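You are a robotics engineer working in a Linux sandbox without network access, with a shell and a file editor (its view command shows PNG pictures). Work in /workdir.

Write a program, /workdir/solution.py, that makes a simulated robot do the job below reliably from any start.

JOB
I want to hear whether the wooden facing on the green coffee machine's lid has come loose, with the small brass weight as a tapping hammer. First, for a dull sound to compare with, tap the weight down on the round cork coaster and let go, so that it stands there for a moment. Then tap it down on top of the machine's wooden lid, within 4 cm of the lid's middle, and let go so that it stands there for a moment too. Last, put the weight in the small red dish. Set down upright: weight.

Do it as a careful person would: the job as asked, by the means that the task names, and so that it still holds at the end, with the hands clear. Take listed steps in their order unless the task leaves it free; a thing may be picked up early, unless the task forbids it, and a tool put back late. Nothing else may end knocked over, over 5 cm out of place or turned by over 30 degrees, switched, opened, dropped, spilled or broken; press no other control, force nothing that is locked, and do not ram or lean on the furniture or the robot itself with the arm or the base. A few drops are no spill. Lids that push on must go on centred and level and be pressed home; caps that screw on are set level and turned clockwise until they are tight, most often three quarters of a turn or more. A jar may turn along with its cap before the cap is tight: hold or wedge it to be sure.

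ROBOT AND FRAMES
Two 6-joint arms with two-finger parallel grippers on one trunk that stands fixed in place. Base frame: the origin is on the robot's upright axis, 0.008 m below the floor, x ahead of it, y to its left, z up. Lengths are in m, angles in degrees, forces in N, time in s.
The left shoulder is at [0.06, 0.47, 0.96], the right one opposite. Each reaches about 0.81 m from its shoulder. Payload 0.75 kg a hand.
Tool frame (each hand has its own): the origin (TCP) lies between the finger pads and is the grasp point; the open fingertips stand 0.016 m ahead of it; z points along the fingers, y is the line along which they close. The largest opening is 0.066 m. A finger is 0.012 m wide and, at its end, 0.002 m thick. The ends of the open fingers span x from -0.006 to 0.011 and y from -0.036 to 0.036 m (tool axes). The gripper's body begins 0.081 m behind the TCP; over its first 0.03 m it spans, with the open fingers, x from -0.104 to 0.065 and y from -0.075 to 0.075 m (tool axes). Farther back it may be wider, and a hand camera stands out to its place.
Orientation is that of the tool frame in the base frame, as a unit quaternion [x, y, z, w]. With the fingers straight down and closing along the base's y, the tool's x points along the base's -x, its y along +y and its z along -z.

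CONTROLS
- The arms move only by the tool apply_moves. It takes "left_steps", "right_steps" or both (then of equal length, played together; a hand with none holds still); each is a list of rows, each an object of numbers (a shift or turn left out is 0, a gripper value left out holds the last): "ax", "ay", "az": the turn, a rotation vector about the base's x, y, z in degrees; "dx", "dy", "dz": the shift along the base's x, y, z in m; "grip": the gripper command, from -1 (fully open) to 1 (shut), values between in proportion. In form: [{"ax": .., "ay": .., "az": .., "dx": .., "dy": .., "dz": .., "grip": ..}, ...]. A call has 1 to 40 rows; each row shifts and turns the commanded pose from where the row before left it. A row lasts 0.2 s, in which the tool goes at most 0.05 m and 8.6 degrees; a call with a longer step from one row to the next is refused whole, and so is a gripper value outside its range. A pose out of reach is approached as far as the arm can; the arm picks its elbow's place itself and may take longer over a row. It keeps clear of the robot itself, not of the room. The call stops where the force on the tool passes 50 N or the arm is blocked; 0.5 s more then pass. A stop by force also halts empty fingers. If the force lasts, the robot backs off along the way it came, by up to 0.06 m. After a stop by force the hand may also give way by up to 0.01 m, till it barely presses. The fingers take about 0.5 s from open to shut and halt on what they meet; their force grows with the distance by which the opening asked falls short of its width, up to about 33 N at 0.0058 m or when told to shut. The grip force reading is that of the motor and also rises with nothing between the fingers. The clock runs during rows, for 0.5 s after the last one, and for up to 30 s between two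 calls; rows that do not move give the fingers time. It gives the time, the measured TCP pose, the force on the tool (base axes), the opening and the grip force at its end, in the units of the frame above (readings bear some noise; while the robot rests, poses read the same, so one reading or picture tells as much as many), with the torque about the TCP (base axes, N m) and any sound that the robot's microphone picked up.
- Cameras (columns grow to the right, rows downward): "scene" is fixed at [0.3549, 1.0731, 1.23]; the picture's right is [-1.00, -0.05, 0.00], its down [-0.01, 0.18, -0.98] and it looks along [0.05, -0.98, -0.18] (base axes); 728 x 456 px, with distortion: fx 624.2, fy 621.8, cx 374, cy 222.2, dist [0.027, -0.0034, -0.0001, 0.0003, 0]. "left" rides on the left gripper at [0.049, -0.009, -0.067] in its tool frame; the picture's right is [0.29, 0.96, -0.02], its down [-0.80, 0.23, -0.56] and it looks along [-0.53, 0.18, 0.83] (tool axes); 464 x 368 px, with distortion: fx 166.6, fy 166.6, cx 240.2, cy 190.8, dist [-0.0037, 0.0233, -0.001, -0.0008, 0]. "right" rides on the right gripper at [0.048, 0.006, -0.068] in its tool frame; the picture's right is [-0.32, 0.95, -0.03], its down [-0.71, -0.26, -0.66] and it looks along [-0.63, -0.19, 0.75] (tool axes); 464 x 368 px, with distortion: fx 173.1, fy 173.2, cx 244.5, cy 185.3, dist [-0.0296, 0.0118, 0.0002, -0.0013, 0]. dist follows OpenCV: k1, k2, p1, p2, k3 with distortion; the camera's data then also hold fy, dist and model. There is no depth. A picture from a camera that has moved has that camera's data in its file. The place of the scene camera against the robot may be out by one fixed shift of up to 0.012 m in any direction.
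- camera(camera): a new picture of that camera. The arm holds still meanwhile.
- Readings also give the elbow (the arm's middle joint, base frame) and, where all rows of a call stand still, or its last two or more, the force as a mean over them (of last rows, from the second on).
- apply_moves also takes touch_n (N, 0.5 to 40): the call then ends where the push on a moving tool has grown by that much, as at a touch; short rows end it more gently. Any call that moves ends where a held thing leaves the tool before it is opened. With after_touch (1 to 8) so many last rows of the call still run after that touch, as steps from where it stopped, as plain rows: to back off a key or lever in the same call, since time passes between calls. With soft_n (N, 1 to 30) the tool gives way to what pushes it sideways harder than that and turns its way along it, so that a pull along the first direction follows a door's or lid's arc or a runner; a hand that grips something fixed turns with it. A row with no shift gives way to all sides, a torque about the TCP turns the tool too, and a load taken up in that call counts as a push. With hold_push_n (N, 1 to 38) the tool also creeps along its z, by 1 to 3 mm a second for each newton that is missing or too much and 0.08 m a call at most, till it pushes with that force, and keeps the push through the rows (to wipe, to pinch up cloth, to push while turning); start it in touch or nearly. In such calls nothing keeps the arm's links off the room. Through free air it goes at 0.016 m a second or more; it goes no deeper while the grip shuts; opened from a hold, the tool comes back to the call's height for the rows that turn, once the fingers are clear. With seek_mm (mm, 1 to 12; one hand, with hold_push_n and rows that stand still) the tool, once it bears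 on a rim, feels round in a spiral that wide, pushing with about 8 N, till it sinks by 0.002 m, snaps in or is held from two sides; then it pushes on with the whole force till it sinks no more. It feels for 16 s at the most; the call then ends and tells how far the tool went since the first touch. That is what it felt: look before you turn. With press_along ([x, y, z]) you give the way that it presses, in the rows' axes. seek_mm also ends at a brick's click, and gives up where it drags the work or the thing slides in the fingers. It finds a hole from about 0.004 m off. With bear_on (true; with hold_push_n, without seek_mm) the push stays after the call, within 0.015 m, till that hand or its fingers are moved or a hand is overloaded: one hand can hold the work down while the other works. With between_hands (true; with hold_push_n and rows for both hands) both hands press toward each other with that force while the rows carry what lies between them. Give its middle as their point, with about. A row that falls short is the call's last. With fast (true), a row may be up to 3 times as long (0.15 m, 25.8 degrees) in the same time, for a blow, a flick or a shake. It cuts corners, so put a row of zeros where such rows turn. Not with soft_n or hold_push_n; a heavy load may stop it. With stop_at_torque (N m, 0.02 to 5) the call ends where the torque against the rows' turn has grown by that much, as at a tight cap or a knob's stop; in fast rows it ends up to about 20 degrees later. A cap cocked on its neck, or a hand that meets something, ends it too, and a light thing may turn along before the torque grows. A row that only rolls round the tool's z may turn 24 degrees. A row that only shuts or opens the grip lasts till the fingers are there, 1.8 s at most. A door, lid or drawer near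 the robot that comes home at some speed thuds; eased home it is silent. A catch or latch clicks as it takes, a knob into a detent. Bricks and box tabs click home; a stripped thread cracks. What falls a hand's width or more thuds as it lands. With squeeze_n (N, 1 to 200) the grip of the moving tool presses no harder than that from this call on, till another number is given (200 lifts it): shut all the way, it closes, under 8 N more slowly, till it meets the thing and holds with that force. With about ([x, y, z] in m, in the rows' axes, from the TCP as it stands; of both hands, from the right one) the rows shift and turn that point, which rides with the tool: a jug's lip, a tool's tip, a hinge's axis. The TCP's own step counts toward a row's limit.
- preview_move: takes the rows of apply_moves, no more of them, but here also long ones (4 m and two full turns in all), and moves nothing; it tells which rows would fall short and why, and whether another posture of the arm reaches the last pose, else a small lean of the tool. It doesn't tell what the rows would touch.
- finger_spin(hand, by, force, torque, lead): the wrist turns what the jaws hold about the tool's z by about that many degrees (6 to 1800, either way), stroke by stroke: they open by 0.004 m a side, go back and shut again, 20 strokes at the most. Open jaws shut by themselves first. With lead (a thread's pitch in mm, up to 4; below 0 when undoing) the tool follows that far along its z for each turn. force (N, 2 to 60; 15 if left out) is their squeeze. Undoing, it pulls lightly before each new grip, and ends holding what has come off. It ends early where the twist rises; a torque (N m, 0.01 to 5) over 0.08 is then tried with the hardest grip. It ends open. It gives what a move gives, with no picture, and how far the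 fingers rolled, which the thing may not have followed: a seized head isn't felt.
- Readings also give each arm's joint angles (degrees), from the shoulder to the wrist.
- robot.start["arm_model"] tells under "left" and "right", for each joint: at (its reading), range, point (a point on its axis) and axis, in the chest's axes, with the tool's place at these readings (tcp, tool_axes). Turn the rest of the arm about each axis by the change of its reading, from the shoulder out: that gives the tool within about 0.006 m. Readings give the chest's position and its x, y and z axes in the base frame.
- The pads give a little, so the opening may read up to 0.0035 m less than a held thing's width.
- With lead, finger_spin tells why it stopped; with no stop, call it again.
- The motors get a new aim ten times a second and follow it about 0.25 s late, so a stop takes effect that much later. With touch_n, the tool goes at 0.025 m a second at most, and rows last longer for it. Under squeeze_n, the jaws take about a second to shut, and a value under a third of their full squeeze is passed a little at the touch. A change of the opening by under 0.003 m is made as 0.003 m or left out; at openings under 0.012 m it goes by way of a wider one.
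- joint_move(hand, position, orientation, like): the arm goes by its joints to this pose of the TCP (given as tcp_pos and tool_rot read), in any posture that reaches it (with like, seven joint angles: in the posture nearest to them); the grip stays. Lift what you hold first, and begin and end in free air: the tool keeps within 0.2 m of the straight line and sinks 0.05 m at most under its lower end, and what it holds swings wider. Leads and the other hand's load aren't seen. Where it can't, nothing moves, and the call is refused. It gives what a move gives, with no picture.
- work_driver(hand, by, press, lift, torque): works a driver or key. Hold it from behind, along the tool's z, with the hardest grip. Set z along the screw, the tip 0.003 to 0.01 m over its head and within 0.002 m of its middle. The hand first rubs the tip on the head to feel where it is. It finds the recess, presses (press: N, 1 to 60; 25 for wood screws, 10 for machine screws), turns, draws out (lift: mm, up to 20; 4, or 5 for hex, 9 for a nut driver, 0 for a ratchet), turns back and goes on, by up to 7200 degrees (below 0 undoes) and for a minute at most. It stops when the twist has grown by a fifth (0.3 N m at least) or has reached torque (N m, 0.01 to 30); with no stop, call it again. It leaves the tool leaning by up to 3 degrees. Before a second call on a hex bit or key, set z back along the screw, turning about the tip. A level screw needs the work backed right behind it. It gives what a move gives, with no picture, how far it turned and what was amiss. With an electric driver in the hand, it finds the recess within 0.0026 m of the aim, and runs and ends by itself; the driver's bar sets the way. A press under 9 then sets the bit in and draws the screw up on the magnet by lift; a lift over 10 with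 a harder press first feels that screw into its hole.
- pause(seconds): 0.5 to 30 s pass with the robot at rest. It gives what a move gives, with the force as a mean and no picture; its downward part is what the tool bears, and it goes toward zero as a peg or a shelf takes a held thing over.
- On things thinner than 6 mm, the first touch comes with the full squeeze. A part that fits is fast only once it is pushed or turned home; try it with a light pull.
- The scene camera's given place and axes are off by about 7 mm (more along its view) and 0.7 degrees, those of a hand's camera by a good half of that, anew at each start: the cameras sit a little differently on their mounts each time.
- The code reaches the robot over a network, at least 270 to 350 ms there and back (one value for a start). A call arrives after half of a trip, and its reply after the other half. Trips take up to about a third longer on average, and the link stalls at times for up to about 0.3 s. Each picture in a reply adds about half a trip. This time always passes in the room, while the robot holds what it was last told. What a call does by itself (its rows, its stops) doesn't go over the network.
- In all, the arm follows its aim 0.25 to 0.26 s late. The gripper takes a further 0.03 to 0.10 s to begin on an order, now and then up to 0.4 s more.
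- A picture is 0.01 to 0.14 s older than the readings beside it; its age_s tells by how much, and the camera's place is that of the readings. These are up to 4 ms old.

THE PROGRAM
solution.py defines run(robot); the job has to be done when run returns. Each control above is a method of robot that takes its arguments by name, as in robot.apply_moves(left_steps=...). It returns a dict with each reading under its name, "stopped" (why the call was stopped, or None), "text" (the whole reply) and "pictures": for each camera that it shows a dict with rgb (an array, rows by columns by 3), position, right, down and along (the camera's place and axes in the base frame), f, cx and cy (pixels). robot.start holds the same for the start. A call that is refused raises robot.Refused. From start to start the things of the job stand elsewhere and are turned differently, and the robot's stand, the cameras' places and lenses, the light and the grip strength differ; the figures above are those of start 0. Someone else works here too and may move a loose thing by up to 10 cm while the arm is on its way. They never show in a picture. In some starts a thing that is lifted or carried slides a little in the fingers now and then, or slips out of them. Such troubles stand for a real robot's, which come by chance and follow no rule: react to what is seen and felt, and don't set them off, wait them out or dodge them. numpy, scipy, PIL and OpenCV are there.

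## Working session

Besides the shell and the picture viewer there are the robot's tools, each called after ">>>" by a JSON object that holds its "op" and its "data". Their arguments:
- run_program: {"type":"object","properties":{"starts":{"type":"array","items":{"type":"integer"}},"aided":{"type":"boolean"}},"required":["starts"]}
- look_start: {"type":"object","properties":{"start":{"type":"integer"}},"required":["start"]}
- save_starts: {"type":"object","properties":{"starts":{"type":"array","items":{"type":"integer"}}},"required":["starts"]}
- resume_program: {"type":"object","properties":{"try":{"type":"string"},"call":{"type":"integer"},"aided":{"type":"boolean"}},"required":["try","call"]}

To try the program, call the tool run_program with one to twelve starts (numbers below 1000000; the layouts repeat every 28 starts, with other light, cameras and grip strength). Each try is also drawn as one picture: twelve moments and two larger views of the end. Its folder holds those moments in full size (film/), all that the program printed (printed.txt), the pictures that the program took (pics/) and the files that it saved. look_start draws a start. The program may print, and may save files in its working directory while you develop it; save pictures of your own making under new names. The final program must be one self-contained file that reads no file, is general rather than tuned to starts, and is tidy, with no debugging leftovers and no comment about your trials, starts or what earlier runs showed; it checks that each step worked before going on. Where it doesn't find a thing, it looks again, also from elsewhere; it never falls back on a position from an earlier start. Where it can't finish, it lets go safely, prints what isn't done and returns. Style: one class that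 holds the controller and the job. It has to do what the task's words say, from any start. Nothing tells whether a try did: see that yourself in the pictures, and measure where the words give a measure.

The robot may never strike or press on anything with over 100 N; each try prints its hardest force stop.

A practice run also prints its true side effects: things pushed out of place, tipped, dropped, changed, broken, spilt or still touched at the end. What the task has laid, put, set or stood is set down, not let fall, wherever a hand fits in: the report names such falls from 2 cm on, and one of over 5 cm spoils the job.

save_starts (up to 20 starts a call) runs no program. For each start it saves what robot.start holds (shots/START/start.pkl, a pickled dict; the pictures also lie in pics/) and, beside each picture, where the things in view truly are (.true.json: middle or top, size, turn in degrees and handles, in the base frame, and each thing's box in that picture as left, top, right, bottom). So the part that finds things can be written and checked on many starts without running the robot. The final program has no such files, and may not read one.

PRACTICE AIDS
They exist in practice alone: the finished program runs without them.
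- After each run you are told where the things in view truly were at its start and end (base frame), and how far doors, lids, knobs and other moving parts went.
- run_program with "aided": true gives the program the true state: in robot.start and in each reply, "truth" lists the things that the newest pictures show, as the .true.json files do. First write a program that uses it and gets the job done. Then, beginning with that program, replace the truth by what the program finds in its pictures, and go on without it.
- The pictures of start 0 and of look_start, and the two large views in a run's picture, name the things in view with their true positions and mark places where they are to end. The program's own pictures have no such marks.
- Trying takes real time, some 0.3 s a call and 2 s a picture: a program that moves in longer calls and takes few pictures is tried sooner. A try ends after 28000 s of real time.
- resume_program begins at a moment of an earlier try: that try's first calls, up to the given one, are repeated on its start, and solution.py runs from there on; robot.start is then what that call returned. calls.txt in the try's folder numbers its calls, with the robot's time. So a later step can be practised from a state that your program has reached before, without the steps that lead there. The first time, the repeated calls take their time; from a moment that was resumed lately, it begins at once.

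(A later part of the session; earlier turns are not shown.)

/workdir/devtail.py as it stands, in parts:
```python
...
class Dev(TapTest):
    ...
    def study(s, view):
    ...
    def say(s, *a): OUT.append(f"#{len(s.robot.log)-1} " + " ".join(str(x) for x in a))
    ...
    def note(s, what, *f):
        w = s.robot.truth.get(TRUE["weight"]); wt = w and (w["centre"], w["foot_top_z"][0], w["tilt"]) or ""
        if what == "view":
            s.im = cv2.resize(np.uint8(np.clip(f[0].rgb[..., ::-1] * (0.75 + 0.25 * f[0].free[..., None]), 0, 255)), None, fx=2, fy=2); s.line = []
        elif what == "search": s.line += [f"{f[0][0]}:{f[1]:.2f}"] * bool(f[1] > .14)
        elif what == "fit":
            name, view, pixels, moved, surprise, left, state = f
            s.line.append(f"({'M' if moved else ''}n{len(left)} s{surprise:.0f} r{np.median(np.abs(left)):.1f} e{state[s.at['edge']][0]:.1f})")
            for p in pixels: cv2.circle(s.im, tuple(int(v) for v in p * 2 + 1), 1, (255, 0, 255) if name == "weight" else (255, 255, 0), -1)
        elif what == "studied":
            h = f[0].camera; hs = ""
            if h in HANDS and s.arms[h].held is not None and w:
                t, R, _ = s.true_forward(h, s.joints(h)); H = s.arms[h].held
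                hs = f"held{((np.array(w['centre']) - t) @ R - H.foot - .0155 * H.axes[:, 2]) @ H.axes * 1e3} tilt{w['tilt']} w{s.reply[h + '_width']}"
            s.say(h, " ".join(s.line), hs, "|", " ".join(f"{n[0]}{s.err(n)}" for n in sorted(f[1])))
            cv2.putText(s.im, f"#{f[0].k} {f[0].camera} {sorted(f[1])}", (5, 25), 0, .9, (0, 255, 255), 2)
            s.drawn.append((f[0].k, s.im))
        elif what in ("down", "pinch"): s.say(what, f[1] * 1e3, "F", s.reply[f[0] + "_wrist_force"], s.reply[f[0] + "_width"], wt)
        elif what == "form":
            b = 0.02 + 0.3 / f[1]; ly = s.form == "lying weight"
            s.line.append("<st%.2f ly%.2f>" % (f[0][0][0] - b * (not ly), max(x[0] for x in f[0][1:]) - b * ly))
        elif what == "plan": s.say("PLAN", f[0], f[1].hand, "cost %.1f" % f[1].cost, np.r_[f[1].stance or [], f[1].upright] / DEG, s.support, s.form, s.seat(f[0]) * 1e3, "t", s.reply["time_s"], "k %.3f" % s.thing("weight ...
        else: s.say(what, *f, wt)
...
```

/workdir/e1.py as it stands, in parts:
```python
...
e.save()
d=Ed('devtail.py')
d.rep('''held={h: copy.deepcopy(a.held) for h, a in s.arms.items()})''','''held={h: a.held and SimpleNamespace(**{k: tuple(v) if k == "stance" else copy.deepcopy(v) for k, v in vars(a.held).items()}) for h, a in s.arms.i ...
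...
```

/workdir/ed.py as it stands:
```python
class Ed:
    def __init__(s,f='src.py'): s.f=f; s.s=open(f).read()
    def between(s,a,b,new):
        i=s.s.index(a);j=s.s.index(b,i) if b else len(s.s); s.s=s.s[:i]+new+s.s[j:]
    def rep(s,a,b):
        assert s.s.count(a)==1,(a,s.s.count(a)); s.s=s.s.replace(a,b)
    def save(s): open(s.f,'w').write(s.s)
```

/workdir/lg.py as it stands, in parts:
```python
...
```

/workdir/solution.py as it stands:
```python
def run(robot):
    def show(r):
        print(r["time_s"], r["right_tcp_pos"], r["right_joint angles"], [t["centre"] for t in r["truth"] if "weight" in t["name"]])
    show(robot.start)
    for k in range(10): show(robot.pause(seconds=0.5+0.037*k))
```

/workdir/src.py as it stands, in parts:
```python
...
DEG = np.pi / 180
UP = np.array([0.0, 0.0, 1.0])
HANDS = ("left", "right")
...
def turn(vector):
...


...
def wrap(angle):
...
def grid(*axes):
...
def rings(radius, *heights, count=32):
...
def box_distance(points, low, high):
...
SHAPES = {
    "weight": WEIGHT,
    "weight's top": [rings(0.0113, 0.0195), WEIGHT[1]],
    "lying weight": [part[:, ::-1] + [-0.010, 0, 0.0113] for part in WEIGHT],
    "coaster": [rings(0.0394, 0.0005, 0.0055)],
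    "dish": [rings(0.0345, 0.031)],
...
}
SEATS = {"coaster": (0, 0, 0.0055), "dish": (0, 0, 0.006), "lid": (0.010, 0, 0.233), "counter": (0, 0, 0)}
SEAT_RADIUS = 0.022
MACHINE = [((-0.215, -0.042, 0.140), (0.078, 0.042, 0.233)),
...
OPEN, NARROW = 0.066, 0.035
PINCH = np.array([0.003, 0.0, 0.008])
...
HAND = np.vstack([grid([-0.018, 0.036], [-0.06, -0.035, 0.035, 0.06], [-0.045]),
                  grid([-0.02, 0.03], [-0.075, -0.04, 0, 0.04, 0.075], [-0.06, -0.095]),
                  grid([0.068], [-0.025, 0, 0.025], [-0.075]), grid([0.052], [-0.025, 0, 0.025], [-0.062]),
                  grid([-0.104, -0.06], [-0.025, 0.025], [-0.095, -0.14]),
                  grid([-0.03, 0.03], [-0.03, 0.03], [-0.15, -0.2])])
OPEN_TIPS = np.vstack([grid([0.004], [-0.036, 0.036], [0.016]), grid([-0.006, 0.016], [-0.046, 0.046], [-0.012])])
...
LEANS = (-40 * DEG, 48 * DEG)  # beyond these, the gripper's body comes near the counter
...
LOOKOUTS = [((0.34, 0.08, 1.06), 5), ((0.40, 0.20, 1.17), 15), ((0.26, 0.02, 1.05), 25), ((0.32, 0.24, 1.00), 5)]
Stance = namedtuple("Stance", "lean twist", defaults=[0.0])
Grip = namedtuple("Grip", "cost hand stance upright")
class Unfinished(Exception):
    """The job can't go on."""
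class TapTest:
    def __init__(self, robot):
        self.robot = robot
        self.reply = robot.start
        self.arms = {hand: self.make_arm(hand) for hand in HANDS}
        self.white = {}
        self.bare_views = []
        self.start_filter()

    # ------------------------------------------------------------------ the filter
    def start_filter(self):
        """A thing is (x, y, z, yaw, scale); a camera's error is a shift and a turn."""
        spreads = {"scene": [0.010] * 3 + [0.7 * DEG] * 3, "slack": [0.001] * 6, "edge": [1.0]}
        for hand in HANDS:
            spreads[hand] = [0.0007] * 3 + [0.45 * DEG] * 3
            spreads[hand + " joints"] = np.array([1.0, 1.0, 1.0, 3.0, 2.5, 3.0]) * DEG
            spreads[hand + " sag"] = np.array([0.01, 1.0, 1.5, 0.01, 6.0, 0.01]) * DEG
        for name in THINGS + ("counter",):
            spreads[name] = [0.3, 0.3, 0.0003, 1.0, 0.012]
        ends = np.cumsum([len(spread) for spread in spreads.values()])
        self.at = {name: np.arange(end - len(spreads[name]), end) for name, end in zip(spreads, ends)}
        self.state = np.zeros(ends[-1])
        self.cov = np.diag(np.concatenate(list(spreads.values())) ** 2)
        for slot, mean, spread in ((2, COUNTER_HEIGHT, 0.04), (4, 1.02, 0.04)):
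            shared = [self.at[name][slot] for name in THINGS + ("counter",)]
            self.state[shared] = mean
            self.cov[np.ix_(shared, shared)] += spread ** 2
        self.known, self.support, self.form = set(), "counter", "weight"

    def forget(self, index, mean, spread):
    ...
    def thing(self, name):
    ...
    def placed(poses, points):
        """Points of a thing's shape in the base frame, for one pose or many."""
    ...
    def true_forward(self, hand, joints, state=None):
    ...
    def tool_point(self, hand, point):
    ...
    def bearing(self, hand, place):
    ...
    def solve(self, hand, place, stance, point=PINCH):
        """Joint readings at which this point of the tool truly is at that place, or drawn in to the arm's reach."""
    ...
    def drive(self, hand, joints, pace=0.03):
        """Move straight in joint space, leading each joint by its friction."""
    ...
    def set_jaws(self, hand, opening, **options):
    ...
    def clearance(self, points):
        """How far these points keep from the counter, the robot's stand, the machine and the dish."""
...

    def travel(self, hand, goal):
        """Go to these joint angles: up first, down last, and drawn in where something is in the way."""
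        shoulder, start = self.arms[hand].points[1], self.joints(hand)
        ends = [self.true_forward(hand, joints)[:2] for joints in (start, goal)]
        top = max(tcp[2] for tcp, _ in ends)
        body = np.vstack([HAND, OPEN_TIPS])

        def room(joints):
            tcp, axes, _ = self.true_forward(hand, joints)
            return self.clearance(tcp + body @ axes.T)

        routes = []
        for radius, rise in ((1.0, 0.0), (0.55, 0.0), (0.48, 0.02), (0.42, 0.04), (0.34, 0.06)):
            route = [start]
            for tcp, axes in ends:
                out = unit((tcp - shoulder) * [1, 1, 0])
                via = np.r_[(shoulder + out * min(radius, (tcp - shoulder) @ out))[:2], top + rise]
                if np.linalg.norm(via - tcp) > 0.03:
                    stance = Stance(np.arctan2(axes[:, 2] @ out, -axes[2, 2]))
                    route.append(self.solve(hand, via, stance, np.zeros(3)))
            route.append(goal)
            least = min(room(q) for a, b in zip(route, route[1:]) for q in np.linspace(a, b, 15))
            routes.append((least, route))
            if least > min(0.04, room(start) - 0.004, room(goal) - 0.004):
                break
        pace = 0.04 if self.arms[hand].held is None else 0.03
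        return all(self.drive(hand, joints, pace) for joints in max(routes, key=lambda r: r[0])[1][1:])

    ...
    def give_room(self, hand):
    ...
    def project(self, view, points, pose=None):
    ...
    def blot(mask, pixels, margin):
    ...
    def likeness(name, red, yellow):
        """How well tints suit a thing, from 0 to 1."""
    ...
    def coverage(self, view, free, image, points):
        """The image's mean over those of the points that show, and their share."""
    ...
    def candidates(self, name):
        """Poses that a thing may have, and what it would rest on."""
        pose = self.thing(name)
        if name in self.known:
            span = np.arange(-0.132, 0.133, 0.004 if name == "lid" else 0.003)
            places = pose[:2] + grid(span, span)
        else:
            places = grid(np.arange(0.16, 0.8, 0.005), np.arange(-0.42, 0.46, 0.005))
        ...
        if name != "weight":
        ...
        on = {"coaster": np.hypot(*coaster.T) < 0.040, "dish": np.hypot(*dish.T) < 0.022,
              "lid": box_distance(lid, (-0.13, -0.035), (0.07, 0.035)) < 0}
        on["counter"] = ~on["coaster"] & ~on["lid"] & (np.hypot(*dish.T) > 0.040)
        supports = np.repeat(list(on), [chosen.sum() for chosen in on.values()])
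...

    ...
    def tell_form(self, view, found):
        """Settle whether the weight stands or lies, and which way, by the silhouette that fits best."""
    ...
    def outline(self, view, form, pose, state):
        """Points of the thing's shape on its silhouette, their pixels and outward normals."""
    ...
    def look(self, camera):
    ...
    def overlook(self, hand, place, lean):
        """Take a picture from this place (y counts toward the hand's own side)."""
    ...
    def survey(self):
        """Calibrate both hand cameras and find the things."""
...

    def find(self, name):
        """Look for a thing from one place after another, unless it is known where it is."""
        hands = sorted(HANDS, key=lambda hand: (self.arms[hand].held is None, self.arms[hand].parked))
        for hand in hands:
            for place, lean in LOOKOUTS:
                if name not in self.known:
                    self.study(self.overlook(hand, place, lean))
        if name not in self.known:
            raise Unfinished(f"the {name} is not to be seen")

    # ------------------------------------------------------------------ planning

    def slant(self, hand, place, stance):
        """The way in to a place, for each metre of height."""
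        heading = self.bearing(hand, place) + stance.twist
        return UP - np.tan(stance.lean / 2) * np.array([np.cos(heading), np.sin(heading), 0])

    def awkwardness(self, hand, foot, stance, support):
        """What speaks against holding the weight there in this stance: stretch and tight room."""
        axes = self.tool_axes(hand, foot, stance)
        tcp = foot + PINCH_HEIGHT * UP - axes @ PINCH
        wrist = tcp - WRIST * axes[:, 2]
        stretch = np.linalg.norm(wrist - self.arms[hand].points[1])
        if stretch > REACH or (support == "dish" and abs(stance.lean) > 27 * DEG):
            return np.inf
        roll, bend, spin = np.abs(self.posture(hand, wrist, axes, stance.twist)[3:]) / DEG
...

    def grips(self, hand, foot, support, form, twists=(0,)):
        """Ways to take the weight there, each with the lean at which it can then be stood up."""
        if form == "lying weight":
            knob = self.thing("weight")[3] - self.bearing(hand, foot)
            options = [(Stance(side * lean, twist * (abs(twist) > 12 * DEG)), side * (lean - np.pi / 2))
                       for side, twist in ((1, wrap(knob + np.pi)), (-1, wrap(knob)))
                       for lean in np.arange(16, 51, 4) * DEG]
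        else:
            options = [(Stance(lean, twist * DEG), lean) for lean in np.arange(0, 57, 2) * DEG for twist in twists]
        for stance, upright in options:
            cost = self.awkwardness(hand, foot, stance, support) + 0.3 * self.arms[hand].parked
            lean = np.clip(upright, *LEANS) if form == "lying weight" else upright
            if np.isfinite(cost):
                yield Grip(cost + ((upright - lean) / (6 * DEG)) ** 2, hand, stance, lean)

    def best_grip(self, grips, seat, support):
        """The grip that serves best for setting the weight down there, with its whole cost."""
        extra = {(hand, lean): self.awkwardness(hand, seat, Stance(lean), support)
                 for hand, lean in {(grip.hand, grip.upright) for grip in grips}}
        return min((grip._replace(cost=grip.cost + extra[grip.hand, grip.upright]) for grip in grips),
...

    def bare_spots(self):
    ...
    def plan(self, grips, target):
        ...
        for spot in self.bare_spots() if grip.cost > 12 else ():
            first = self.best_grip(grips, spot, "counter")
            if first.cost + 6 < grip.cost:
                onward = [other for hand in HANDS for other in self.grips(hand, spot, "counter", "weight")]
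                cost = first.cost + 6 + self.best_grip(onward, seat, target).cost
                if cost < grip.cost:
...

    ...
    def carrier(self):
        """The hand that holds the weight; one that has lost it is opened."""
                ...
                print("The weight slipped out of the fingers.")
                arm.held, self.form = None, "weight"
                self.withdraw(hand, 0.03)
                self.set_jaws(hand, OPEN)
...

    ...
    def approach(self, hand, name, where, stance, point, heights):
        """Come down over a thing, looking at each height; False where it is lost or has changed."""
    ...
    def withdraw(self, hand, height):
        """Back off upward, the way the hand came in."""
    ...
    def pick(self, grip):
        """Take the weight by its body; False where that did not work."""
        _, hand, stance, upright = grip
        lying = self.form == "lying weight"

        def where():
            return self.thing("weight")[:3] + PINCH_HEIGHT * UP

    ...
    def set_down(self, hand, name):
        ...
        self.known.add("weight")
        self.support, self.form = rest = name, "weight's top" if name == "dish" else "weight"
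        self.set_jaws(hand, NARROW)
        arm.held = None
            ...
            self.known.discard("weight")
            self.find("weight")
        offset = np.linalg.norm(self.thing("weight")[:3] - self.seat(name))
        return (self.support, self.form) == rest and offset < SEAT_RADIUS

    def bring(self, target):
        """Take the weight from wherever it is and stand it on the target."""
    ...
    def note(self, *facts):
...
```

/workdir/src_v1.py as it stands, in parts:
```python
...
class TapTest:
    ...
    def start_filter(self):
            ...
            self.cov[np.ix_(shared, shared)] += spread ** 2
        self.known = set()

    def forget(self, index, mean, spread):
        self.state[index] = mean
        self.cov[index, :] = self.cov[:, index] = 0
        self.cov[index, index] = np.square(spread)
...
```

```bash
cd /workdir && cat > e2.py <<'EOF'
from ed import Ed
e=Ed()
e.between('''    def tell_form(self''','''    def outline(self''','''    def tell_form(self, view, found):
        """Settle whether the weight stands or lies, and which way, by its silhouette in a near and open view."""
        standing = "weight's top" if found.support == "dish" else "weight"
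        probe = self.project(view, self.placed(found.pose, [[0, 0, 0.014], [0.001, 0, 0.014], [0, 0.001, 0.014]]))
        slope = (probe[1:] - probe[0]).T / 0.001
        half, slip = (int(min(size * np.linalg.norm(slope, 2), 90)) + 2 for size in (0.022, 0.008))
        _, shown = self.coverage(view, view.free, view.free, self.placed(found.pose, rings(0.018, 0.002, 0.025)))
        if half < 21 or shown < 1:
            found.form = self.form if self.form == "lying weight" else standing
            return
        size = 2 * (half + slip) + 1
        patch = cv2.getRectSubPix(np.float32(self.likeness("weight", *view.tints) * view.free), (size, size), probe[0].tolist())
        forms = [(standing, 0)] + [("lying weight", yaw) for yaw in np.arange(0, 360, 10) * DEG]
        fits = []
        for form, yaw in forms:
            pose, mask = np.r_[found.pose[:3], yaw, found.pose[4]], np.ones((8 * half + 4,) * 2, np.float32)
            for part in SHAPES[form]:
                self.blot(mask, 4 * (self.project(view, self.placed(pose, part)) - probe[0] + half) + 1.5, 0)
            mask = cv2.resize(1 - mask, None, fx=0.25, fy=0.25, interpolation=cv2.INTER_AREA)
            _, match, _, corner = cv2.minMaxLoc(cv2.matchTemplate(patch, mask, cv2.TM_CCOEFF_NORMED))
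            pose[:2] += np.linalg.lstsq(slope, np.subtract(corner, slip), rcond=0.2)[0]
            familiar = (form == "lying weight") == (self.form == "lying weight")
            fits.append((match + familiar * (0.02 + 0.3 / half), form, pose))
        self.note("form", fits, half)
        _, found.form, found.pose = max(fits, key=lambda fit: fit[0])

''')
e.between('''        for height in (0.004, 0.0005, 0, 0, 0):''','''        if not 0.017 <''','''        for height in (0.004, 0.0005, 0, 0, 0, 0, 0, 0):
            arrived = self.drive(hand, self.solve(hand, where() + height * UP, stance))
            self.note("pinch", hand, where() - self.tool_point(hand, PINCH))
            if not arrived or miss() > 0.008 + 3 * height:
                return False
            if miss() < 0.0015:
                if "weight" not in self.look(hand) or miss() > 0.012:
                    return False
                if miss() < 0.0025:
                    break
        else:
            return False
''')
e.rep('''        self.give_room(hand)
        if not self.approach(hand, "weight", where''','''        def miss():
            return np.abs(where() - self.tool_point(hand, PINCH)).max()

        self.give_room(hand)
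        if not self.approach(hand, "weight", where''')
e.save()
EOF
python3 e2.py && python3 t3.py | head -16 && grep -h '<st' runs/008*/notes.txt | grep -o '<st[^>]*>' | tr -d '<>stly' | python3 -c "
import sys,numpy as np
a=np.loadtxt(sys.stdin);d=a[:,0]-a[:,1];print(len(a),np.percentile(d,[0,1,5,25,50,75,100]),np.percentile(a[:,0],[0,5,25,50,75]))"; grep -c ' pinch ' runs/008*/notes.txt; sed -n '/#58 PLAN/,/#96/p' runs/008_start2/notes.txt | cut -c1-230
```

```text
[array([ 0.,  0., -1.]), array([0., 0., 1.])] ['scene', 'right', 'left']
left 20 0 [58.3 37.1 84.5  0.  38.5 -0.1] [ 0.  0. -0.] [ 0. -0.  0.] 0.0
left 20 40 [ 63.3  40.2  78.7 -18.8  48.3  56. ] [ 0. -0.  0.] [ 0. -0.  0.] 6.7
left 40 90 [ 71.7  57.4  52.1 -39.   83.3 112.6] [ 0.  0. -0.] [-0.  0.  0.] 8.4
left -35 60 [ 48.6  70.6  24.2  27.5 107.3  53.3] [-13.5  15.3   0. ] [ 0. -0. -0.] inf
left -35 -120 [ 70.4  43.2  79.  -42.4  54.2 -83.5] [-0.  0. -0.] [0. 0. 0.] 10.3
left 40 -130 [  49.4   71.2   24.4   27.5  114.1 -134.4] [-27.8  32.4   0. ] [ 0. -0. -0.] inf
left -40 0 [ 58.3  71.7  24.2   0.  124.1  -0. ] [-45.3  73.4   0. ] [ 0. -0. -0.] inf
right 20 0 [58.4 37.1 84.5 -0.1 38.5  0.2] [-0.  0. -0.] [0.  0.  0.1] 0.0
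right 20 40 [ 53.3  40.2  78.6  18.8  48.4 -56. ] [0. 0. 0.] [0. 0. 0.] 6.7
right 40 90 [  45.    57.4   52.2   39.    83.3 -112.7] [-0.  0. -0.] [-0. -0.  0.] 8.4
right -35 60 [ 68.1  70.5  24.4 -27.5 107.2 -53.4] [ -7.6 -18.9   0. ] [ 0.  0. -0.] inf
right -35 -120 [46.2 43.2 79.  42.4 54.2 83.4] [-0. -0. -0.] [-0. -0.  0.] 9.5
right 40 -130 [ 67.3  71.1  24.5 -27.5 114.  134.3] [-16.5 -39.4  -0. ] [-0. -0.  0.] inf
right -40 0 [ 58.4  71.6  24.4  -0.1 124.1  -0.2] [-45.3 -73.4   0. ] [ 0.   0.  -0.2] inf
Counter({('left', 'right', 'scene'): 40})
131 [-0.04 -0.03 -0.02  0.01  0.02  0.03  0.2 ] [0.33 0.78 0.88 0.9  0.93]
runs/008_start1/notes.txt:7
runs/008_start2/notes.txt:17
runs/008_start3/notes.txt:7
runs/008_start4/notes.txt:14
runs/008_start5/notes.txt:0
runs/008_start6/notes.txt:11
#58 PLAN lid right cost 3.6 [32.  0. 32.] coaster weight [ 544.6  -46.6 1018.9] t 97.3 k 1.004 ([0.29, -0.096, 0.806], 0.79, 0)
#63 right c:0.98 (n34 s3 r0.2 e-0.2) d:0.61 (n34 s1 r0.4 e-0.3) l:0.46 w:0.74 <st0.89 ly0.88> (n33 s0 r0.2 e-0.2)  | c[-1.  -7.  -0.3] d[-1.2 -7.4 -0.3] w[-0.8 -6.6  0.5]
#65 right c:0.99 (n31 s0 r0.2 e-0.2) d:0.45 (n23 s0 r0.3 e-0.2) l:0.30 w:0.81 <st0.89 ly0.85> (n35 s0 r0.3 e-0.2)  | c[-1.  -6.9 -0.5] d[-1.3 -7.3 -0.4] w[-0.8 -6.4  0.5]
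#67 right c:0.99 (n31 s0 r0.2 e-0.2) d:0.54 (n22 s1 r0.2 e0.2) l:0.20 w:0.83 <st0.90 ly0.87> (n37 s0 r0.5 e-0.2)  | c[-0.7 -6.6 -0.6] d[-1.2 -6.9 -0.6] w[-0.5 -6.2  0.3]
#69 right c:0.98 (n29 s18 r0.3 e-0.2) d:0.37 l:0.17 w:0.82 <st0.81 ly0.83> (n37 s1 r0.4 e-0.2)  | c[-0.4 -6.4 -0.7] w[-0.1 -6.   0.3]
#70 pinch [-1.  -3.1 -4.4] F [-5.3, -8.9, 6.3] 0.066 ([0.29, -0.096, 0.806], 0.79, 0)
#71 pinch [-2.5 -3.8 -0.8] F [0.3, 4.0, 6.2] 0.066 ([0.29, -0.096, 0.806], 0.79, 0)
#72 pinch [0.6 0.5 2.5] F [6.4, 12.3, -4.0] 0.066 ([0.29, -0.096, 0.806], 0.79, 0)
#73 pinch [0.1 0.8 2.3] F [6.7, 10.9, -7.9] 0.066 ([0.29, -0.096, 0.806], 0.79, 0)
#74 pinch [-0.9  1.6  1.1] F [9.2, 11.3, -9.6] 0.066 ([0.29, -0.096, 0.806], 0.79, 0)
#75 right c:0.95 (n27 s68 r0.8 e-0.3) (Mn27 s0 r0.2 e-0.1) d:0.33 w:0.81 <st0.83 ly0.83> (n41 s79 r0.6 e-0.4) (Mn41 s0 r0.3 e0.1)  | c[-5.8 -0.8 -0.7] w[-5.5 -1.5  0.3]
#77 PLAN lid right cost 4.3 [34.  0. 34.] coaster weight [ 547.4  -43.5 1018.6] t 135.0 k 1.002 ([0.29, -0.096, 0.806], 0.79, 0)
#80 right c:0.97 (n32 s68 r0.6 e-0.0) (Mn32 s0 r0.1 e-0.1) d:0.67 (n34 s1 r0.2 e-0.4) l:0.46 w:0.71 <st0.89 ly0.88> (n32 s74 r0.8 e-0.2) (Mn34 s0 r0.3 e0.0)  | c[ 1.2 -6.8 -0.6] d[-0.9 -6.5 -0.5] w[ 1.7 -7.   0.1]
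#82 right c:1.00 (n31 s0 r0.2 e-0.1) d:0.62 (n27 s0 r0.2 e-0.1) l:0.32 w:0.79 <st0.90 ly0.87> (n35 s0 r0.3 e-0.1)  | c[ 1.1 -6.8 -0.6] d[-0.9 -6.4 -0.5] w[ 1.7 -7.  -0. ]
#84 right c:1.00 (n31 s36 r0.3 e-0.2) (Mn31 s0 r0.1 e-0.1) d:0.33 l:0.24 w:0.81 <st0.84 ly0.84> (n37 s43 r0.3 e-0.2) (Mn37 s0 r0.3 e0.2)  | c[-3.  -2.9 -0.6] w[-2.7 -3.3  0.3]
#86 right c:0.99 (n29 s49 r0.4 e-0.2) (Mn28 s0 r0.2 e-0.1) d:0.45 l:0.36 w:0.81 <st0.80 ly0.82> (n39 s56 r0.4 e-0.2) (Mn37 s0 r0.3 e0.2)  | c[-8.2  1.7 -0.5] w[-8.1  1.2  0.4]
#87 pinch [-0.2 -0.3 -4. ] F [-6.7, -9.6, 6.3] 0.066 ([0.29, -0.096, 0.806], 0.79, 0)
#88 pinch [ 1.2 -2.4 -0.4] F [-0.7, -1.8, 5.0] 0.066 ([0.29, -0.096, 0.806], 0.79, 0)
#89 pinch [-1.3 -1.1 -0.4] F [4.2, 8.6, -6.5] 0.066 ([0.29, -0.096, 0.806], 0.79, 0)
#90 right c:0.99 (n27 s9 r0.1 e-0.0) d:0.36 w:0.83 <st0.80 ly0.81> (n42 s1 r0.5 e-0.3)  | c[-9.   2.6 -0.7] w[-8.8  2.1  0.3]
#92 PLAN lid right cost 0.5 [34.] coaster weight [ 547.8  -43.2 1018.3] t 158.5 k 1.003 ([0.272, -0.107, 0.875], 0.858, 3)
#95 right d:0.76 (n27 s2 r0.1 e-0.2) l:0.90 (n21 s1 r0.2 e0.3) held[-2.2  8.3  4.3] tilt8 w0.0216 | d[-1.4 -6.5 -1.1] l[ 3.1 -6.4 -2.4]
#97 right d:0.51 l:0.89 (n27 s6 r0.4 e0.3) held[0.  7.4 4.5] tilt2 w0.0216 | l[ 2.4 -6.6 -2.6]
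#99 right d:0.17 l:0.92 (n25 s3 r0.4 e0.4) held[1.2 6.2 5.1] tilt2 w0.0216 | l[ 2.2 -6.7 -2.5]
#99 down [-4.9 -3.6 18.9] F [29.3, 27.0, 12.0] 0.0216 ([0.539, -0.042, 1.057], 1.04, 2)
#100 down [-2.8 -1.4  9.9] F [11.1, 10.2, 4.5] 0.0216 ([0.541, -0.04, 1.048], 1.031, 2)
#101 down [ 0.2  0.7 11.6] F [2.9, 3.3, 0.8] 0.0216 ([0.544, -0.038, 1.049], 1.033, 2)
#102 down [-0.9 -1.  10.6] F [-19.1, -15.2, -11.3] 0.0216 ([0.543, -0.039, 1.048], 1.032, 2)
#103 down [-0.6 -0.6 11.7] F [-14.3, -10.6, -6.3] 0.0216 ([0.543, -0.039, 1.049], 1.033, 2)
#104 down [-0.6 -0.9 11.4] F [-25.4, -22.0, -14.2] 0.0216 ([0.543, -0.04, 1.049], 1.033, 2)
#105 down [1.  0.6 6.5] F [24.6, 22.1, 9.1] 0.0216 ([0.544, -0.038, 1.044], 1.028, 2)
#106 down [0.9 0.3 0.7] F [28.5, 24.1, 9.4] 0.0216 ([0.545, -0.038, 1.038], 1.022, 2)
#107 down [ 0.1  0.  -1.7] F [28.0, 24.9, 10.1] 0.0216 ([0.544, -0.038, 1.036], 1.02, 2)
#108 down [ 0.2  0.1 -1.8] F [28.0, 24.2, 11.2] 0.0216 ([0.544, -0.038, 1.036], 1.02, 2)
#109 down [ 1.1  0.9 -1.9] F [19.0, 18.0, 17.0] 0.0216 ([0.544, -0.038, 1.036], 1.02, 2)
#110 down [ 0.4  0.3 -1.8] F [2.7, 3.3, 5.7] 0.0213 ([0.544, -0.039, 1.036], 1.02, 2)
#116 right d:0.63 l:0.86 (n28 s1 r0.2 e0.3) w:0.76 <st0.96 ly0.92> (n35 s1 r0.2 e-0.4)  | l[ 2.3 -6.7 -2.5] w[ 1.4 -6.2 -2.6]
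#116 PLAN counter right cost 7.1 [34.  0. 34.] lid weight [315.    0.  783.6] t 197.4 k 1.003 ([0.545, -0.038, 1.036], 1.02, 0)
#118 right d:0.76 (n27 s1 r0.2 e-0.2) l:0.86 (n34 s1 r0.2 e0.3) w:0.75 <st0.94 ly0.92> (n35 s1 r0.3 e-0.4)  | d[-1.6 -6.7 -1.2] l[ 2.3 -6.7 -2.3] w[ 1.5 -6.2 -2.5]
#120 right d:0.47 l:0.86 w:0.81 <st0.94 ly0.91> (n35 s1 r0.3 e-0.5)  | w[ 1.5 -6.2 -2.5]
#122 right d:0.43 l:0.87 (n28 s2 r0.4 e0.3) w:0.83 <st0.93 ly0.90> (n37 s2 r0.4 e-0.4)  | l[ 2.1 -6.8 -1.9] w[ 1.5 -6.2 -2.5]
#124 right l:0.87 (n25 s1 r0.3 e0.2) w:0.83 <st0.94 ly0.90> (n37 s1 r0.4 e-0.4)  | l[ 2.  -6.8 -1.8] w[ 1.5 -6.2 -2.5]
#125 pinch [-0.4 -0.9 -8.2] F [-18.0, -13.9, -7.4] 0.066 ([0.545, -0.038, 1.036], 1.02, 0)
#126 pinch [-0.5 -0.4  1.9] F [23.9, 21.6, 9.8] 0.066 ([0.545, -0.038, 1.036], 1.02, 0)
#127 pinch [-0.4 -0.4  1.9] F [11.2, 9.8, -0.1] 0.066 ([0.545, -0.038, 1.036], 1.02, 0)
#128 pinch [-0.1  0.1  1.4] F [23.8, 21.3, 9.1] 0.066 ([0.545, -0.038, 1.036], 1.02, 0)
#129 right l:1.00 (n21 s0 r0.3 e0.2) w:0.86 <st0.83 ly0.83> (n42 s1 r0.6 e-0.4)  | l[ 2.  -6.8 -1.7] w[ 1.4 -6.3 -2.2]
#131 PLAN counter right cost 6.7 [34.] lid weight [315.    0.  783.7] t 221.5 k 1.002 ([0.527, -0.054, 1.11], 1.094, 1)
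#134 right c:0.59 held[ 4.8  2.4 -0.1] tilt1 w0.0216 | 
#136 right c:0.59 held[5.7 1.7 0.4] tilt2 w0.0216 | 
#138 right c:0.55 held[5.5 2.  0.6] tilt2 w0.0216 | 
#138 down [-1.7 -6.9 20.2] F [-8.8, -12.3, 3.8] 0.0216 ([0.314, -0.001, 0.82], 0.804, 2)
#139 down [ 0.3 -3.  16.5] F [-6.2, -10.6, 3.8] 0.0216 ([0.316, 0.002, 0.816], 0.8, 2)
#140 down [-0.1 -1.4 12.4] F [-6.7, -14.6, 3.7] 0.0216 ([0.316, 0.004, 0.812], 0.796, 1)
#141 down [-1.5 -1.4  6.9] F [-6.1, -13.8, 3.8] 0.0216 ([0.314, 0.004, 0.806], 0.79, 2)
#142 down [-2.1  1.   2.2] F [-9.3, -12.8, 4.3] 0.0216 ([0.314, 0.006, 0.802], 0.786, 0)
#143 down [0.6 2.8 1.2] F [-6.3, -8.5, 6.7] 0.0216 ([0.316, 0.008, 0.801], 0.785, 2)
#144 down [1.6 2.3 1. ] F [-4.5, -3.2, 8.7] 0.0216 ([0.318, 0.007, 0.8], 0.785, 0)
#145 down [1.8 2.3 1. ] F [-0.8, -2.4, 7.1] 0.0216 ([0.318, 0.007, 0.8], 0.785, 1)
#151 right c:0.59 d:0.76 (Mn13 s0 r0.3 e-0.3) l:0.27 w:0.96 <st0.92 ly0.91> (n35 s1 r0.3 e-0.2)  | d[ 4.6 -0.5 -1.1] w[ 0.1 -4.1 -1. ]
#151 PLAN dish left cost 0.3 [22.  0. 22.] counter weight [542.6 109.5 789.9] t 254.9 k 1.002 ([0.318, 0.009, 0.8], 0.785, 0)
#156 left c:0.96 (n27 s56 r0.4 e-0.6) (Mn28 s0 r0.1 e0.1) d:0.98 w:0.72 <st0.88 ly0.85> (n31 s2 r0.2 e-0.4)  | c[-0.9 -4.8 -1.3] w[-1.  -5.3 -0.7]
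#158 left c:0.99 (n24 s0 r0.1 e-0.0) d:0.31 w:0.73 <st0.87 ly0.87> (n33 s1 r0.2 e-0.4)  | c[-1.  -4.9 -1.3] w[-1.  -5.4 -0.7]
#160 left c:0.82 w:0.71 <st0.91 ly0.90> (n35 s0 r0.3 e-0.3)  | w[-1.  -5.5 -0.9]
#162 left c:0.91 w:0.71 <st0.94 ly0.90> (n36 s0 r0.3 e-0.3)  | w[-1.  -5.5 -0.9]
#163 pinch [ 0.2  1.3 -4.1] F [-7.7, 12.4, 4.7] 0.0655 ([0.318, 0.009, 0.8], 0.785, 0)
#164 pinch [-1.4  2.2 -0.6] F [0.7, -2.0, 5.0] 0.0655 ([0.318, 0.009, 0.8], 0.785, 0)
#165 pinch [-0.2  0.1  0.8] F [1.6, -3.8, -5.4] 0.0655 ([0.318, 0.009, 0.8], 0.785, 0)
#166 left c:0.77 w:0.68 <st0.90 ly0.88> (n37 s1 r0.5 e-0.2)  | w[-1.  -5.5 -1.1]
#168 PLAN dish left cost 0.0 [22.] counter weight [536.8 104.7 789.7] t 289.2 k 1.002 ([0.314, 0.021, 0.864], 0.848, 0)
#172 left d:1.00 (n29 s0 r0.2 e0.1) held[-2.8  3.6  1.9] tilt0 w0.0216 | d[-1.5 -3.7 -1.2]
#174 left d:0.99 (n26 s1 r0.2 e0.1) held[-2.2  3.7  1.8] tilt0 w0.0216 | d[-1.6 -3.6 -1.1]
#176 left d:0.99 (n22 s1 r0.1 e0.2) held[-2.4  4.5  1.8] tilt1 w0.0216 | d[-1.9 -3.3 -1. ]
#176 down [-1.3  1.2 22.7] F [1.5, -1.2, 4.7] 0.0216 ([0.536, 0.113, 0.83], 0.815, 1)
#177 down [-1.3  1.5 19.8] F [-10.7, 8.0, 1.9] 0.0216 ([0.535, 0.113, 0.828], 0.812, 0)
#178 down [-0.6  0.9 17.7] F [-4.6, 3.1, 4.1] 0.0216 ([0.536, 0.112, 0.825], 0.81, 0)
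#179 down [-1.1  1.2 12.1] F [-14.3, 9.6, 1.2] 0.0216 ([0.536, 0.113, 0.82], 0.804, 0)
#180 down [-0.6  1.   8.1] F [-0.3, -0.5, 3.9] 0.0216 ([0.537, 0.112, 0.816], 0.8, 0)
#181 down [-0.8  0.9  3. ] F [-14.0, 10.5, 3.2] 0.0216 ([0.536, 0.112, 0.811], 0.795, 0)
#182 down [-0.1  0.3 -0.8] F [-14.7, 12.2, 3.5] 0.0216 ([0.537, 0.112, 0.807], 0.791, 0)
#183 down [ 3.4 -1.9 -0.7] F [3.4, -1.9, 5.9] 0.0216 ([0.54, 0.11, 0.807], 0.791, 1)
#184 down [ 3.6 -2.  -0.8] F [3.3, -1.4, 6.1] 0.0216 ([0.54, 0.11, 0.807], 0.791, 1)
#185 down [ 3.  -1.5 -0.8] F [14.2, -9.5, 7.9] 0.0216 ([0.54, 0.11, 0.807], 0.791, 1)
#191 left d:0.96 (n34 s0 r0.2 e0.0) w:0.64 <st0.93 ly0.73> (n31 s0 r0.4 e-0.2)  | d[-2.1 -4.4 -0.9] w[ 0.  -4.3 -0.9]
```

```bash
cd /workdir && cat > e3.py <<'EOF'
from ed import Ed
e=Ed()
e.between('''    def tell_form(self''','''    def outline(self''','''    def tell_form(self, view, found):
        """Whether the weight stands or lies, and which way: near and open views vote by its silhouette."""
        forms = ["weight's top" if found.support == "dish" else "weight"] + ["lying weight"] * len(KNOB_YAWS)
        poses = np.tile(found.pose, (len(forms), 1))
        poses[:, 3] = np.r_[0, KNOB_YAWS]
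        probe = self.project(view, self.placed(poses[0], [[0, 0, 0.014], [0.001, 0, 0.014], [0, 0.001, 0.014]]))
        slope = (probe[1:] - probe[0]).T / 0.001
        half, slip = (int(min(size * np.linalg.norm(slope, 2), 90)) + 2 for size in (0.022, 0.008))
        _, shown = self.coverage(view, view.free, view.free, self.placed(found.pose, rings(0.018, 0.002, 0.025)))
        if half > 20 and shown == 1:
            brass = np.float32(self.likeness("weight", *view.tints) * view.free)
            patch = cv2.getRectSubPix(brass, (2 * (half + slip) + 1,) * 2, probe[0].tolist())
            for k, (form, pose) in enumerate(zip(forms, poses)):
                mask = np.ones((8 * half + 4,) * 2, np.float32)
                for part in SHAPES[form]:
                    self.blot(mask, 4 * (self.project(view, self.placed(pose, part)) - probe[0] + half) + 1.5, 0)
                mask = cv2.resize(1 - mask, None, fx=0.25, fy=0.25, interpolation=cv2.INTER_AREA)
                _, match, _, corner = cv2.minMaxLoc(cv2.matchTemplate(patch, mask, cv2.TM_CCOEFF_NORMED))
                pose[:2] += np.linalg.lstsq(slope, np.subtract(corner, slip), rcond=0.2)[0]
                self.votes[k] += match + 0.01 * (k == 0)
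            self.note("form")
        found.form, found.pose = forms[self.votes.argmax()], poses[self.votes.argmax()]

''')
e.rep('''SEATS = {''','''KNOB_YAWS = np.arange(0, 360, 10) * DEG
SEATS = {''')
e.rep('''"lid": (0.010, 0, 0.233), "counter": (0, 0, 0)}''','''"lid": (0.010, 0, 0.233),
         "tray": (0.04, 0, 0.016), "counter": (0, 0, 0)}''')
e.rep('''        self.known, self.support, self.form = set(), "counter", "weight"
''','''        self.at["tray"] = self.at["lid"]

    def expect_standing(self, support, trust=0.08):
        """Begin anew with the votes on how the weight rests."""
        self.support, self.form = support, "weight's top" if support == "dish" else "weight"
        self.votes = np.r_[trust, np.zeros(len(KNOB_YAWS))]
''')
e.rep('''        self.start_filter()
''','''        self.known = set()
        self.fallen = False
        self.start_filter()
        self.expect_standing("counter")
''')
e.rep('''(0.07, 0.035)) < 0}''','''(0.07, 0.035)) < 0,
              "tray": box_distance(lid, (0.0, -0.045), (0.085, 0.045)) < 0}''')
e.rep('''~on["lid"] & (np''','''~on["lid"] & ~on["tray"] & (np''')
e.between('''    def find(self, name):''','''    # ------------------------------------------------------------------ planning''','''    def find(self, name):
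        """Look for a thing from one place after another, unless it is known where it is."""
        hands = sorted(HANDS, key=lambda hand: (self.arms[hand].held is None, self.arms[hand].parked))
        if name not in self.known:
            self.look(hands[0])
        for hand in hands:
            for place, lean in LOOKOUTS:
                if name not in self.known:
                    self.study(self.overlook(hand, place, lean))
        if name not in self.known and name not in self.look("scene"):
            raise Unfinished(f"the {name} is not to be seen")

    def inspect(self):
        """Look at the weight from two sides: from one, it may seem to stand though it lies."""
        foot = self.thing("weight")[:3]
        hand = min(HANDS, key=lambda hand: np.linalg.norm(foot - self.arms[hand].points[1]) + 0.1 * self.arms[hand].parked)
        self.give_room(hand)
        for side in (-0.07, 0.07):
            stance = Stance(30 * DEG)
            place = foot + turn(UP * self.bearing(hand, foot)) @ [-0.01, side, 0.055]
            if self.room(hand, self.solve(hand, place, stance)) > 0.015 and self.travel(hand, self.solve(hand, place, stance)):
                self.look(hand)
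        self.fallen = False

''')
e.rep('''        body = np.vstack([HAND, OPEN_TIPS])

        def room(joints):
            tcp, axes, _ = self.true_forward(hand, joints)
            return self.clearance(tcp + body @ axes.T)

        routes = []''','''        routes = []''')
e.rep('''least = min(room(q) for''','''least = min(self.room(hand, q) for''')
e.rep('''room(start) - 0.004, room(goal) - 0.004''','''self.room(hand, start) - 0.004, self.room(hand, goal) - 0.004''')
e.rep('''    def travel(self, hand, goal):''','''    def room(self, hand, joints):
        tcp, axes, _ = self.true_forward(hand, joints)
        return self.clearance(tcp + np.vstack([HAND, OPEN_TIPS]) @ axes.T)

    def travel(self, hand, goal):''')
e.between('''    def grips(self''','''    def best_grip(self''','''    def grips(self, hand, foot, support, form, twists=(0,)):
        """Ways to take the weight there, each with the lean at which it is then set down.

        A lying weight is tilted till it falls back on its foot; where no hand can take it so, it
        is first carried as it lies to a place nearer to a shoulder.
        """
        lying = form == "lying weight"
        options = [(Stance(lean, twist * DEG), lean, 80 * lying) for lean in np.arange(0, 57, 2) * DEG for twist in twists]
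        for side, lean in grid([1, -1], np.arange(16, 51, 4) * DEG) if lying else ():
            twist = wrap(self.thing("weight")[3] - self.bearing(hand, foot) + np.pi * (side > 0))
            upright = side * (lean - np.pi / 2)
            last = np.clip(upright, *LEANS)
            options.append((Stance(side * lean, twist * (abs(twist) > 12 * DEG)), last, ((upright - last) / (6 * DEG)) ** 2))
        for stance, upright, extra in options:
            cost = self.awkwardness(hand, foot, stance, support) + 0.3 * self.arms[hand].parked + extra
            if np.isfinite(cost):
                yield Grip(cost, hand, stance, upright)

''')
e.rep('''            first = self.best_grip(grips, spot, "counter")
            if first.cost + 6 < grip.cost:
''','''            first = self.best_grip(grips, spot, "counter")
            if first.cost + 6 < grip.cost:
                far = self.form == "lying weight" and 40 * np.linalg.norm(spot - self.arms[first.hand].points[1])
''')
e.rep('''cost = first.cost + 6 + self.best''','''cost = first.cost + 6 + far + self.best''')
e.rep('''                arm.held, self.form = None, "weight"
''','''                arm.held, self.fallen = None, True
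                self.expect_standing("counter", 0.02)
''')
e.rep('''        lying = self.form == "lying weight"

        def where''','''        lying = upright != stance.lean

        def where''')
e.rep('''        self.support, self.form = rest = name, "weight's top" if name == "dish" else "weight"
''','''        self.fallen = self.form == "lying weight"
        self.expect_standing(name, 0.02 if self.fallen else 0.08)
        rest = self.support, self.form
''')
e.rep('''                self.find("weight")
                foot = self.thing("weight")[:3]
''','''                self.find("weight")
                if self.fallen:
                    self.inspect()
                foot = self.thing("weight")[:3]
''')
e.save()
d=Ed('devtail.py')
d.between('''        elif what == "form":''','''        elif what == "plan"''','''        elif what == "form": s.line.append("<%+.2f %d>" % (s.votes[0] - s.votes[1:].max(), 10 * s.votes[1:].argmax()))
''')
d.rep('''wt = w and (w["centre"], w["foot_top_z"][0], w["tilt"]) or ""''','''wt = w and (w["centre"], w["foot_top_z"][0], w["tilt"], *([w.get("turn")] if w["tilt"] > 30 else [])) or ""''')
d.save()
EOF
python3 e3.py && cat > laytail.py <<'EOF'

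def lay_survey(s):
    """practice only: lay the weight on its side somewhere"""
    TapTest.survey(s)
    rng = np.random.default_rng(int(abs(s.robot.start["left_tcp_pos"][1]) * 1e4) + int(np.sum(s.robot.start["pictures"]["scene"]["rgb"][:3, :3])))
    for _ in range(6):
        s.find("weight"); foot = s.thing("weight")[:3]
        G = [g for h in HANDS for g in s.grips(h, foot, "counter", "weight") if abs(g.upright - 44 * DEG) < 3 * DEG]
        g = min(G); ok = s.pick(g); s.withdraw(g.hand, .07)
        if ok and s.carrier(): break
        s.set_jaws(g.hand, OPEN)
    h = g.hand
    opts = [(p, Stance(-30 * DEG, t * DEG)) for p in s.bare_spots() for t in range(-150, 151, 30)]
    for i in rng.permutation(len(opts)):
        p, st = opts[i]
        if s.awkwardness(h, p, st, "counter") < 14: break
    s.say("LAY", p * 1e3, np.array(st) / DEG, "knob yaw", (s.bearing(h, p) + st.twist) / DEG % 360)
    s.travel(h, s.solve(h, p + .09 * UP, st))
    for z in (.04, .022, .018): s.drive(h, s.solve(h, p + z * UP, st), .015)
    s.set_jaws(h, NARROW); s.arms[h].held = None; s.reply = s.robot.pause(seconds=1); s.withdraw(h, .08); s.set_jaws(h, OPEN)
    s.fallen = True; s.expect_standing("counter", .02)
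    s.bring("coaster")
    raise Unfinished("practice ends")
Dev.survey = lay_survey
EOF
python3 - <<'EOF'
import json,glob
print(open(glob.glob('/workdir/shots/3/pics/*scene*.true.json')[0]).read()[:1500])
EOF
python3 t4.py
```

```text
{"time_s": 0.0, "things": [{"name": "hundred gram weight", "centre": [0.353, 0.023, 0.835], "size": [0.024, 0.024, 0.033], "yaw": -72.0, "tilt": 0, "foot_top_z": [0.818, 0.851], "box": [390, 357, 405, 381]}, {"name": "cork coaster", "centre": [0.403, -0.143, 0.821], "size": [0.084, 0.084, 0.006], "yaw": -101.0, "tilt": 0, "foot_top_z": [0.818, 0.824], "box": [335, 326, 379, 346]}, {"name": "coffee machine", "centre": [0.622, -0.053, 0.938], "size": [0.101, 0.321, 0.239], "yaw": -96.0, "tilt": 0, "foot_top_z": [0.818, 1.057], "box": [180, 220, 329, 377]}, {"name": "garlic dish", "centre": [0.439, 0.121, 0.835], "size": [0.082, 0.08, 0.034], "yaw": -85.0, "tilt": 0, "foot_top_z": [0.818, 0.852], "box": [322, 376, 379, 418]}, {"name": "kettle lid", "centre": [0.58, -0.233, 1.036], "handles": [[0.59, -0.243, 1.058]], "moves": "turns", "axis": [-0.73, -0.68, 0.0], "pivot": [0.547, -0.197, 1.036], "now": -0.0, "shut_open": [0.0, 82.0], "box": [234, 201, 286, 218]}, {"name": "pantry door latch bolt", "centre": [0.295, -0.842, 1.02], "moves": "slides", "axis": [0.96, -0.27, 0.0], "now": -0.0, "shut_open": [0.0, 0.013], "box": [373, 174, 377, 182]}, {"name": "pantry door handle", "centre": [0.366, -0.876, 1.021], "handles": [[0.375, -0.958, 1.02], [0.416, -0.81, 1.02]], "moves": "turns", "axis": [0.27, 0.96, 0.0], "pivot": [0.339, -0.86, 1.02], "now": -0.0, "shut_open": [0.0, 38.0], "box": [313, 176, 356, 184]}]}
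{'lid', 'dish', 'weight', 'coaster'} counter weight 0.59
{'dish', 'weight', 'lid'} counter weight 0.28
{'lid', 'dish', 'weight', 'coaster'} counter weight 0.34
{'lid', 'dish', 'weight', 'coaster'} counter weight 0.34
38
weight 0 131 lid right 8.7 [ 40. -60.  40.] 0.11 s
lying weight 0 131 counter left 108.8 [36.  0. 36.] 1.78 s
lying weight 60 142 counter left 44.2 [-44.  109.6  46. ] 1.69 s
lying weight 120 137 counter left 39.7 [ 40.  -0. -40.] 2.17 s
lying weight 180 159 counter right 36.8 [-36.  125.7  48. ] 1.61 s
lying weight 240 134 counter right 35.0 [ 48.   0. -40.] 0.87 s
lying weight 300 131 counter left 108.8 [36.  0. 36.] 1.58 s
{'lid', 'dish', 'weight', 'coaster'} counter weight 0.77
{'dish', 'lid'} counter weight 0.20
{'lid', 'dish', 'weight', 'coaster'} counter weight 0.40
{'lid', 'dish', 'weight', 'coaster'} counter weight 0.33
39
weight 0 390 lid left 1.0 [36.  0. 36.] 0.16 s
lying weight 0 404 counter left 45.9 [  32.  -117.8  -40. ] 2.08 s
lying weight 60 408 counter left 36.6 [-36.  122.2  48. ] 1.79 s
lying weight 120 409 counter left 29.6 [ 44.   0. -40.] 1.78 s
lying weight 180 418 counter left 37.1 [ 44.   62.2 -40. ] 1.70 s
lying weight 240 409 counter left 40.6 [-28.  -57.8  48. ] 1.67 s
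lying weight 300 408 counter right 40.4 [ -36.  -122.1   48. ] 2.53 s
{'lid', 'dish', 'weight', 'coaster'} counter weight 0.59
{'dish', 'weight', 'lid'} counter weight 0.38
{'dish', 'weight', 'lid'} counter weight 0.29
{'lid', 'dish', 'weight', 'coaster'} counter weight 0.34
27
weight 0 334 lid right 1.6 [40.  0. 40.] 0.15 s
lying weight 0 337 counter right 70.9 [ 16.  119.8 -40. ] 0.74 s
lying weight 60 345 counter left 45.4 [-32.  117.8  48. ] 1.01 s
lying weight 120 341 counter left 50.4 [ 32.  -0. -40.] 1.11 s
lying weight 180 366 counter right 35.8 [ 44.  -60.2 -40. ] 1.20 s
lying weight 240 355 counter right 28.8 [ 44.  -0. -40.] 1.17 s
lying weight 300 349 counter right 42.6 [ 40.   59.8 -40. ] 1.30 s
```

```bash
cd /workdir && sed -i 's/w.get("turn")/w.get("yaw")/' devtail.py && cat src.py devtail.py laytail.py > solution.py && python3 -c "import solution"
```

```text
(no output)
```

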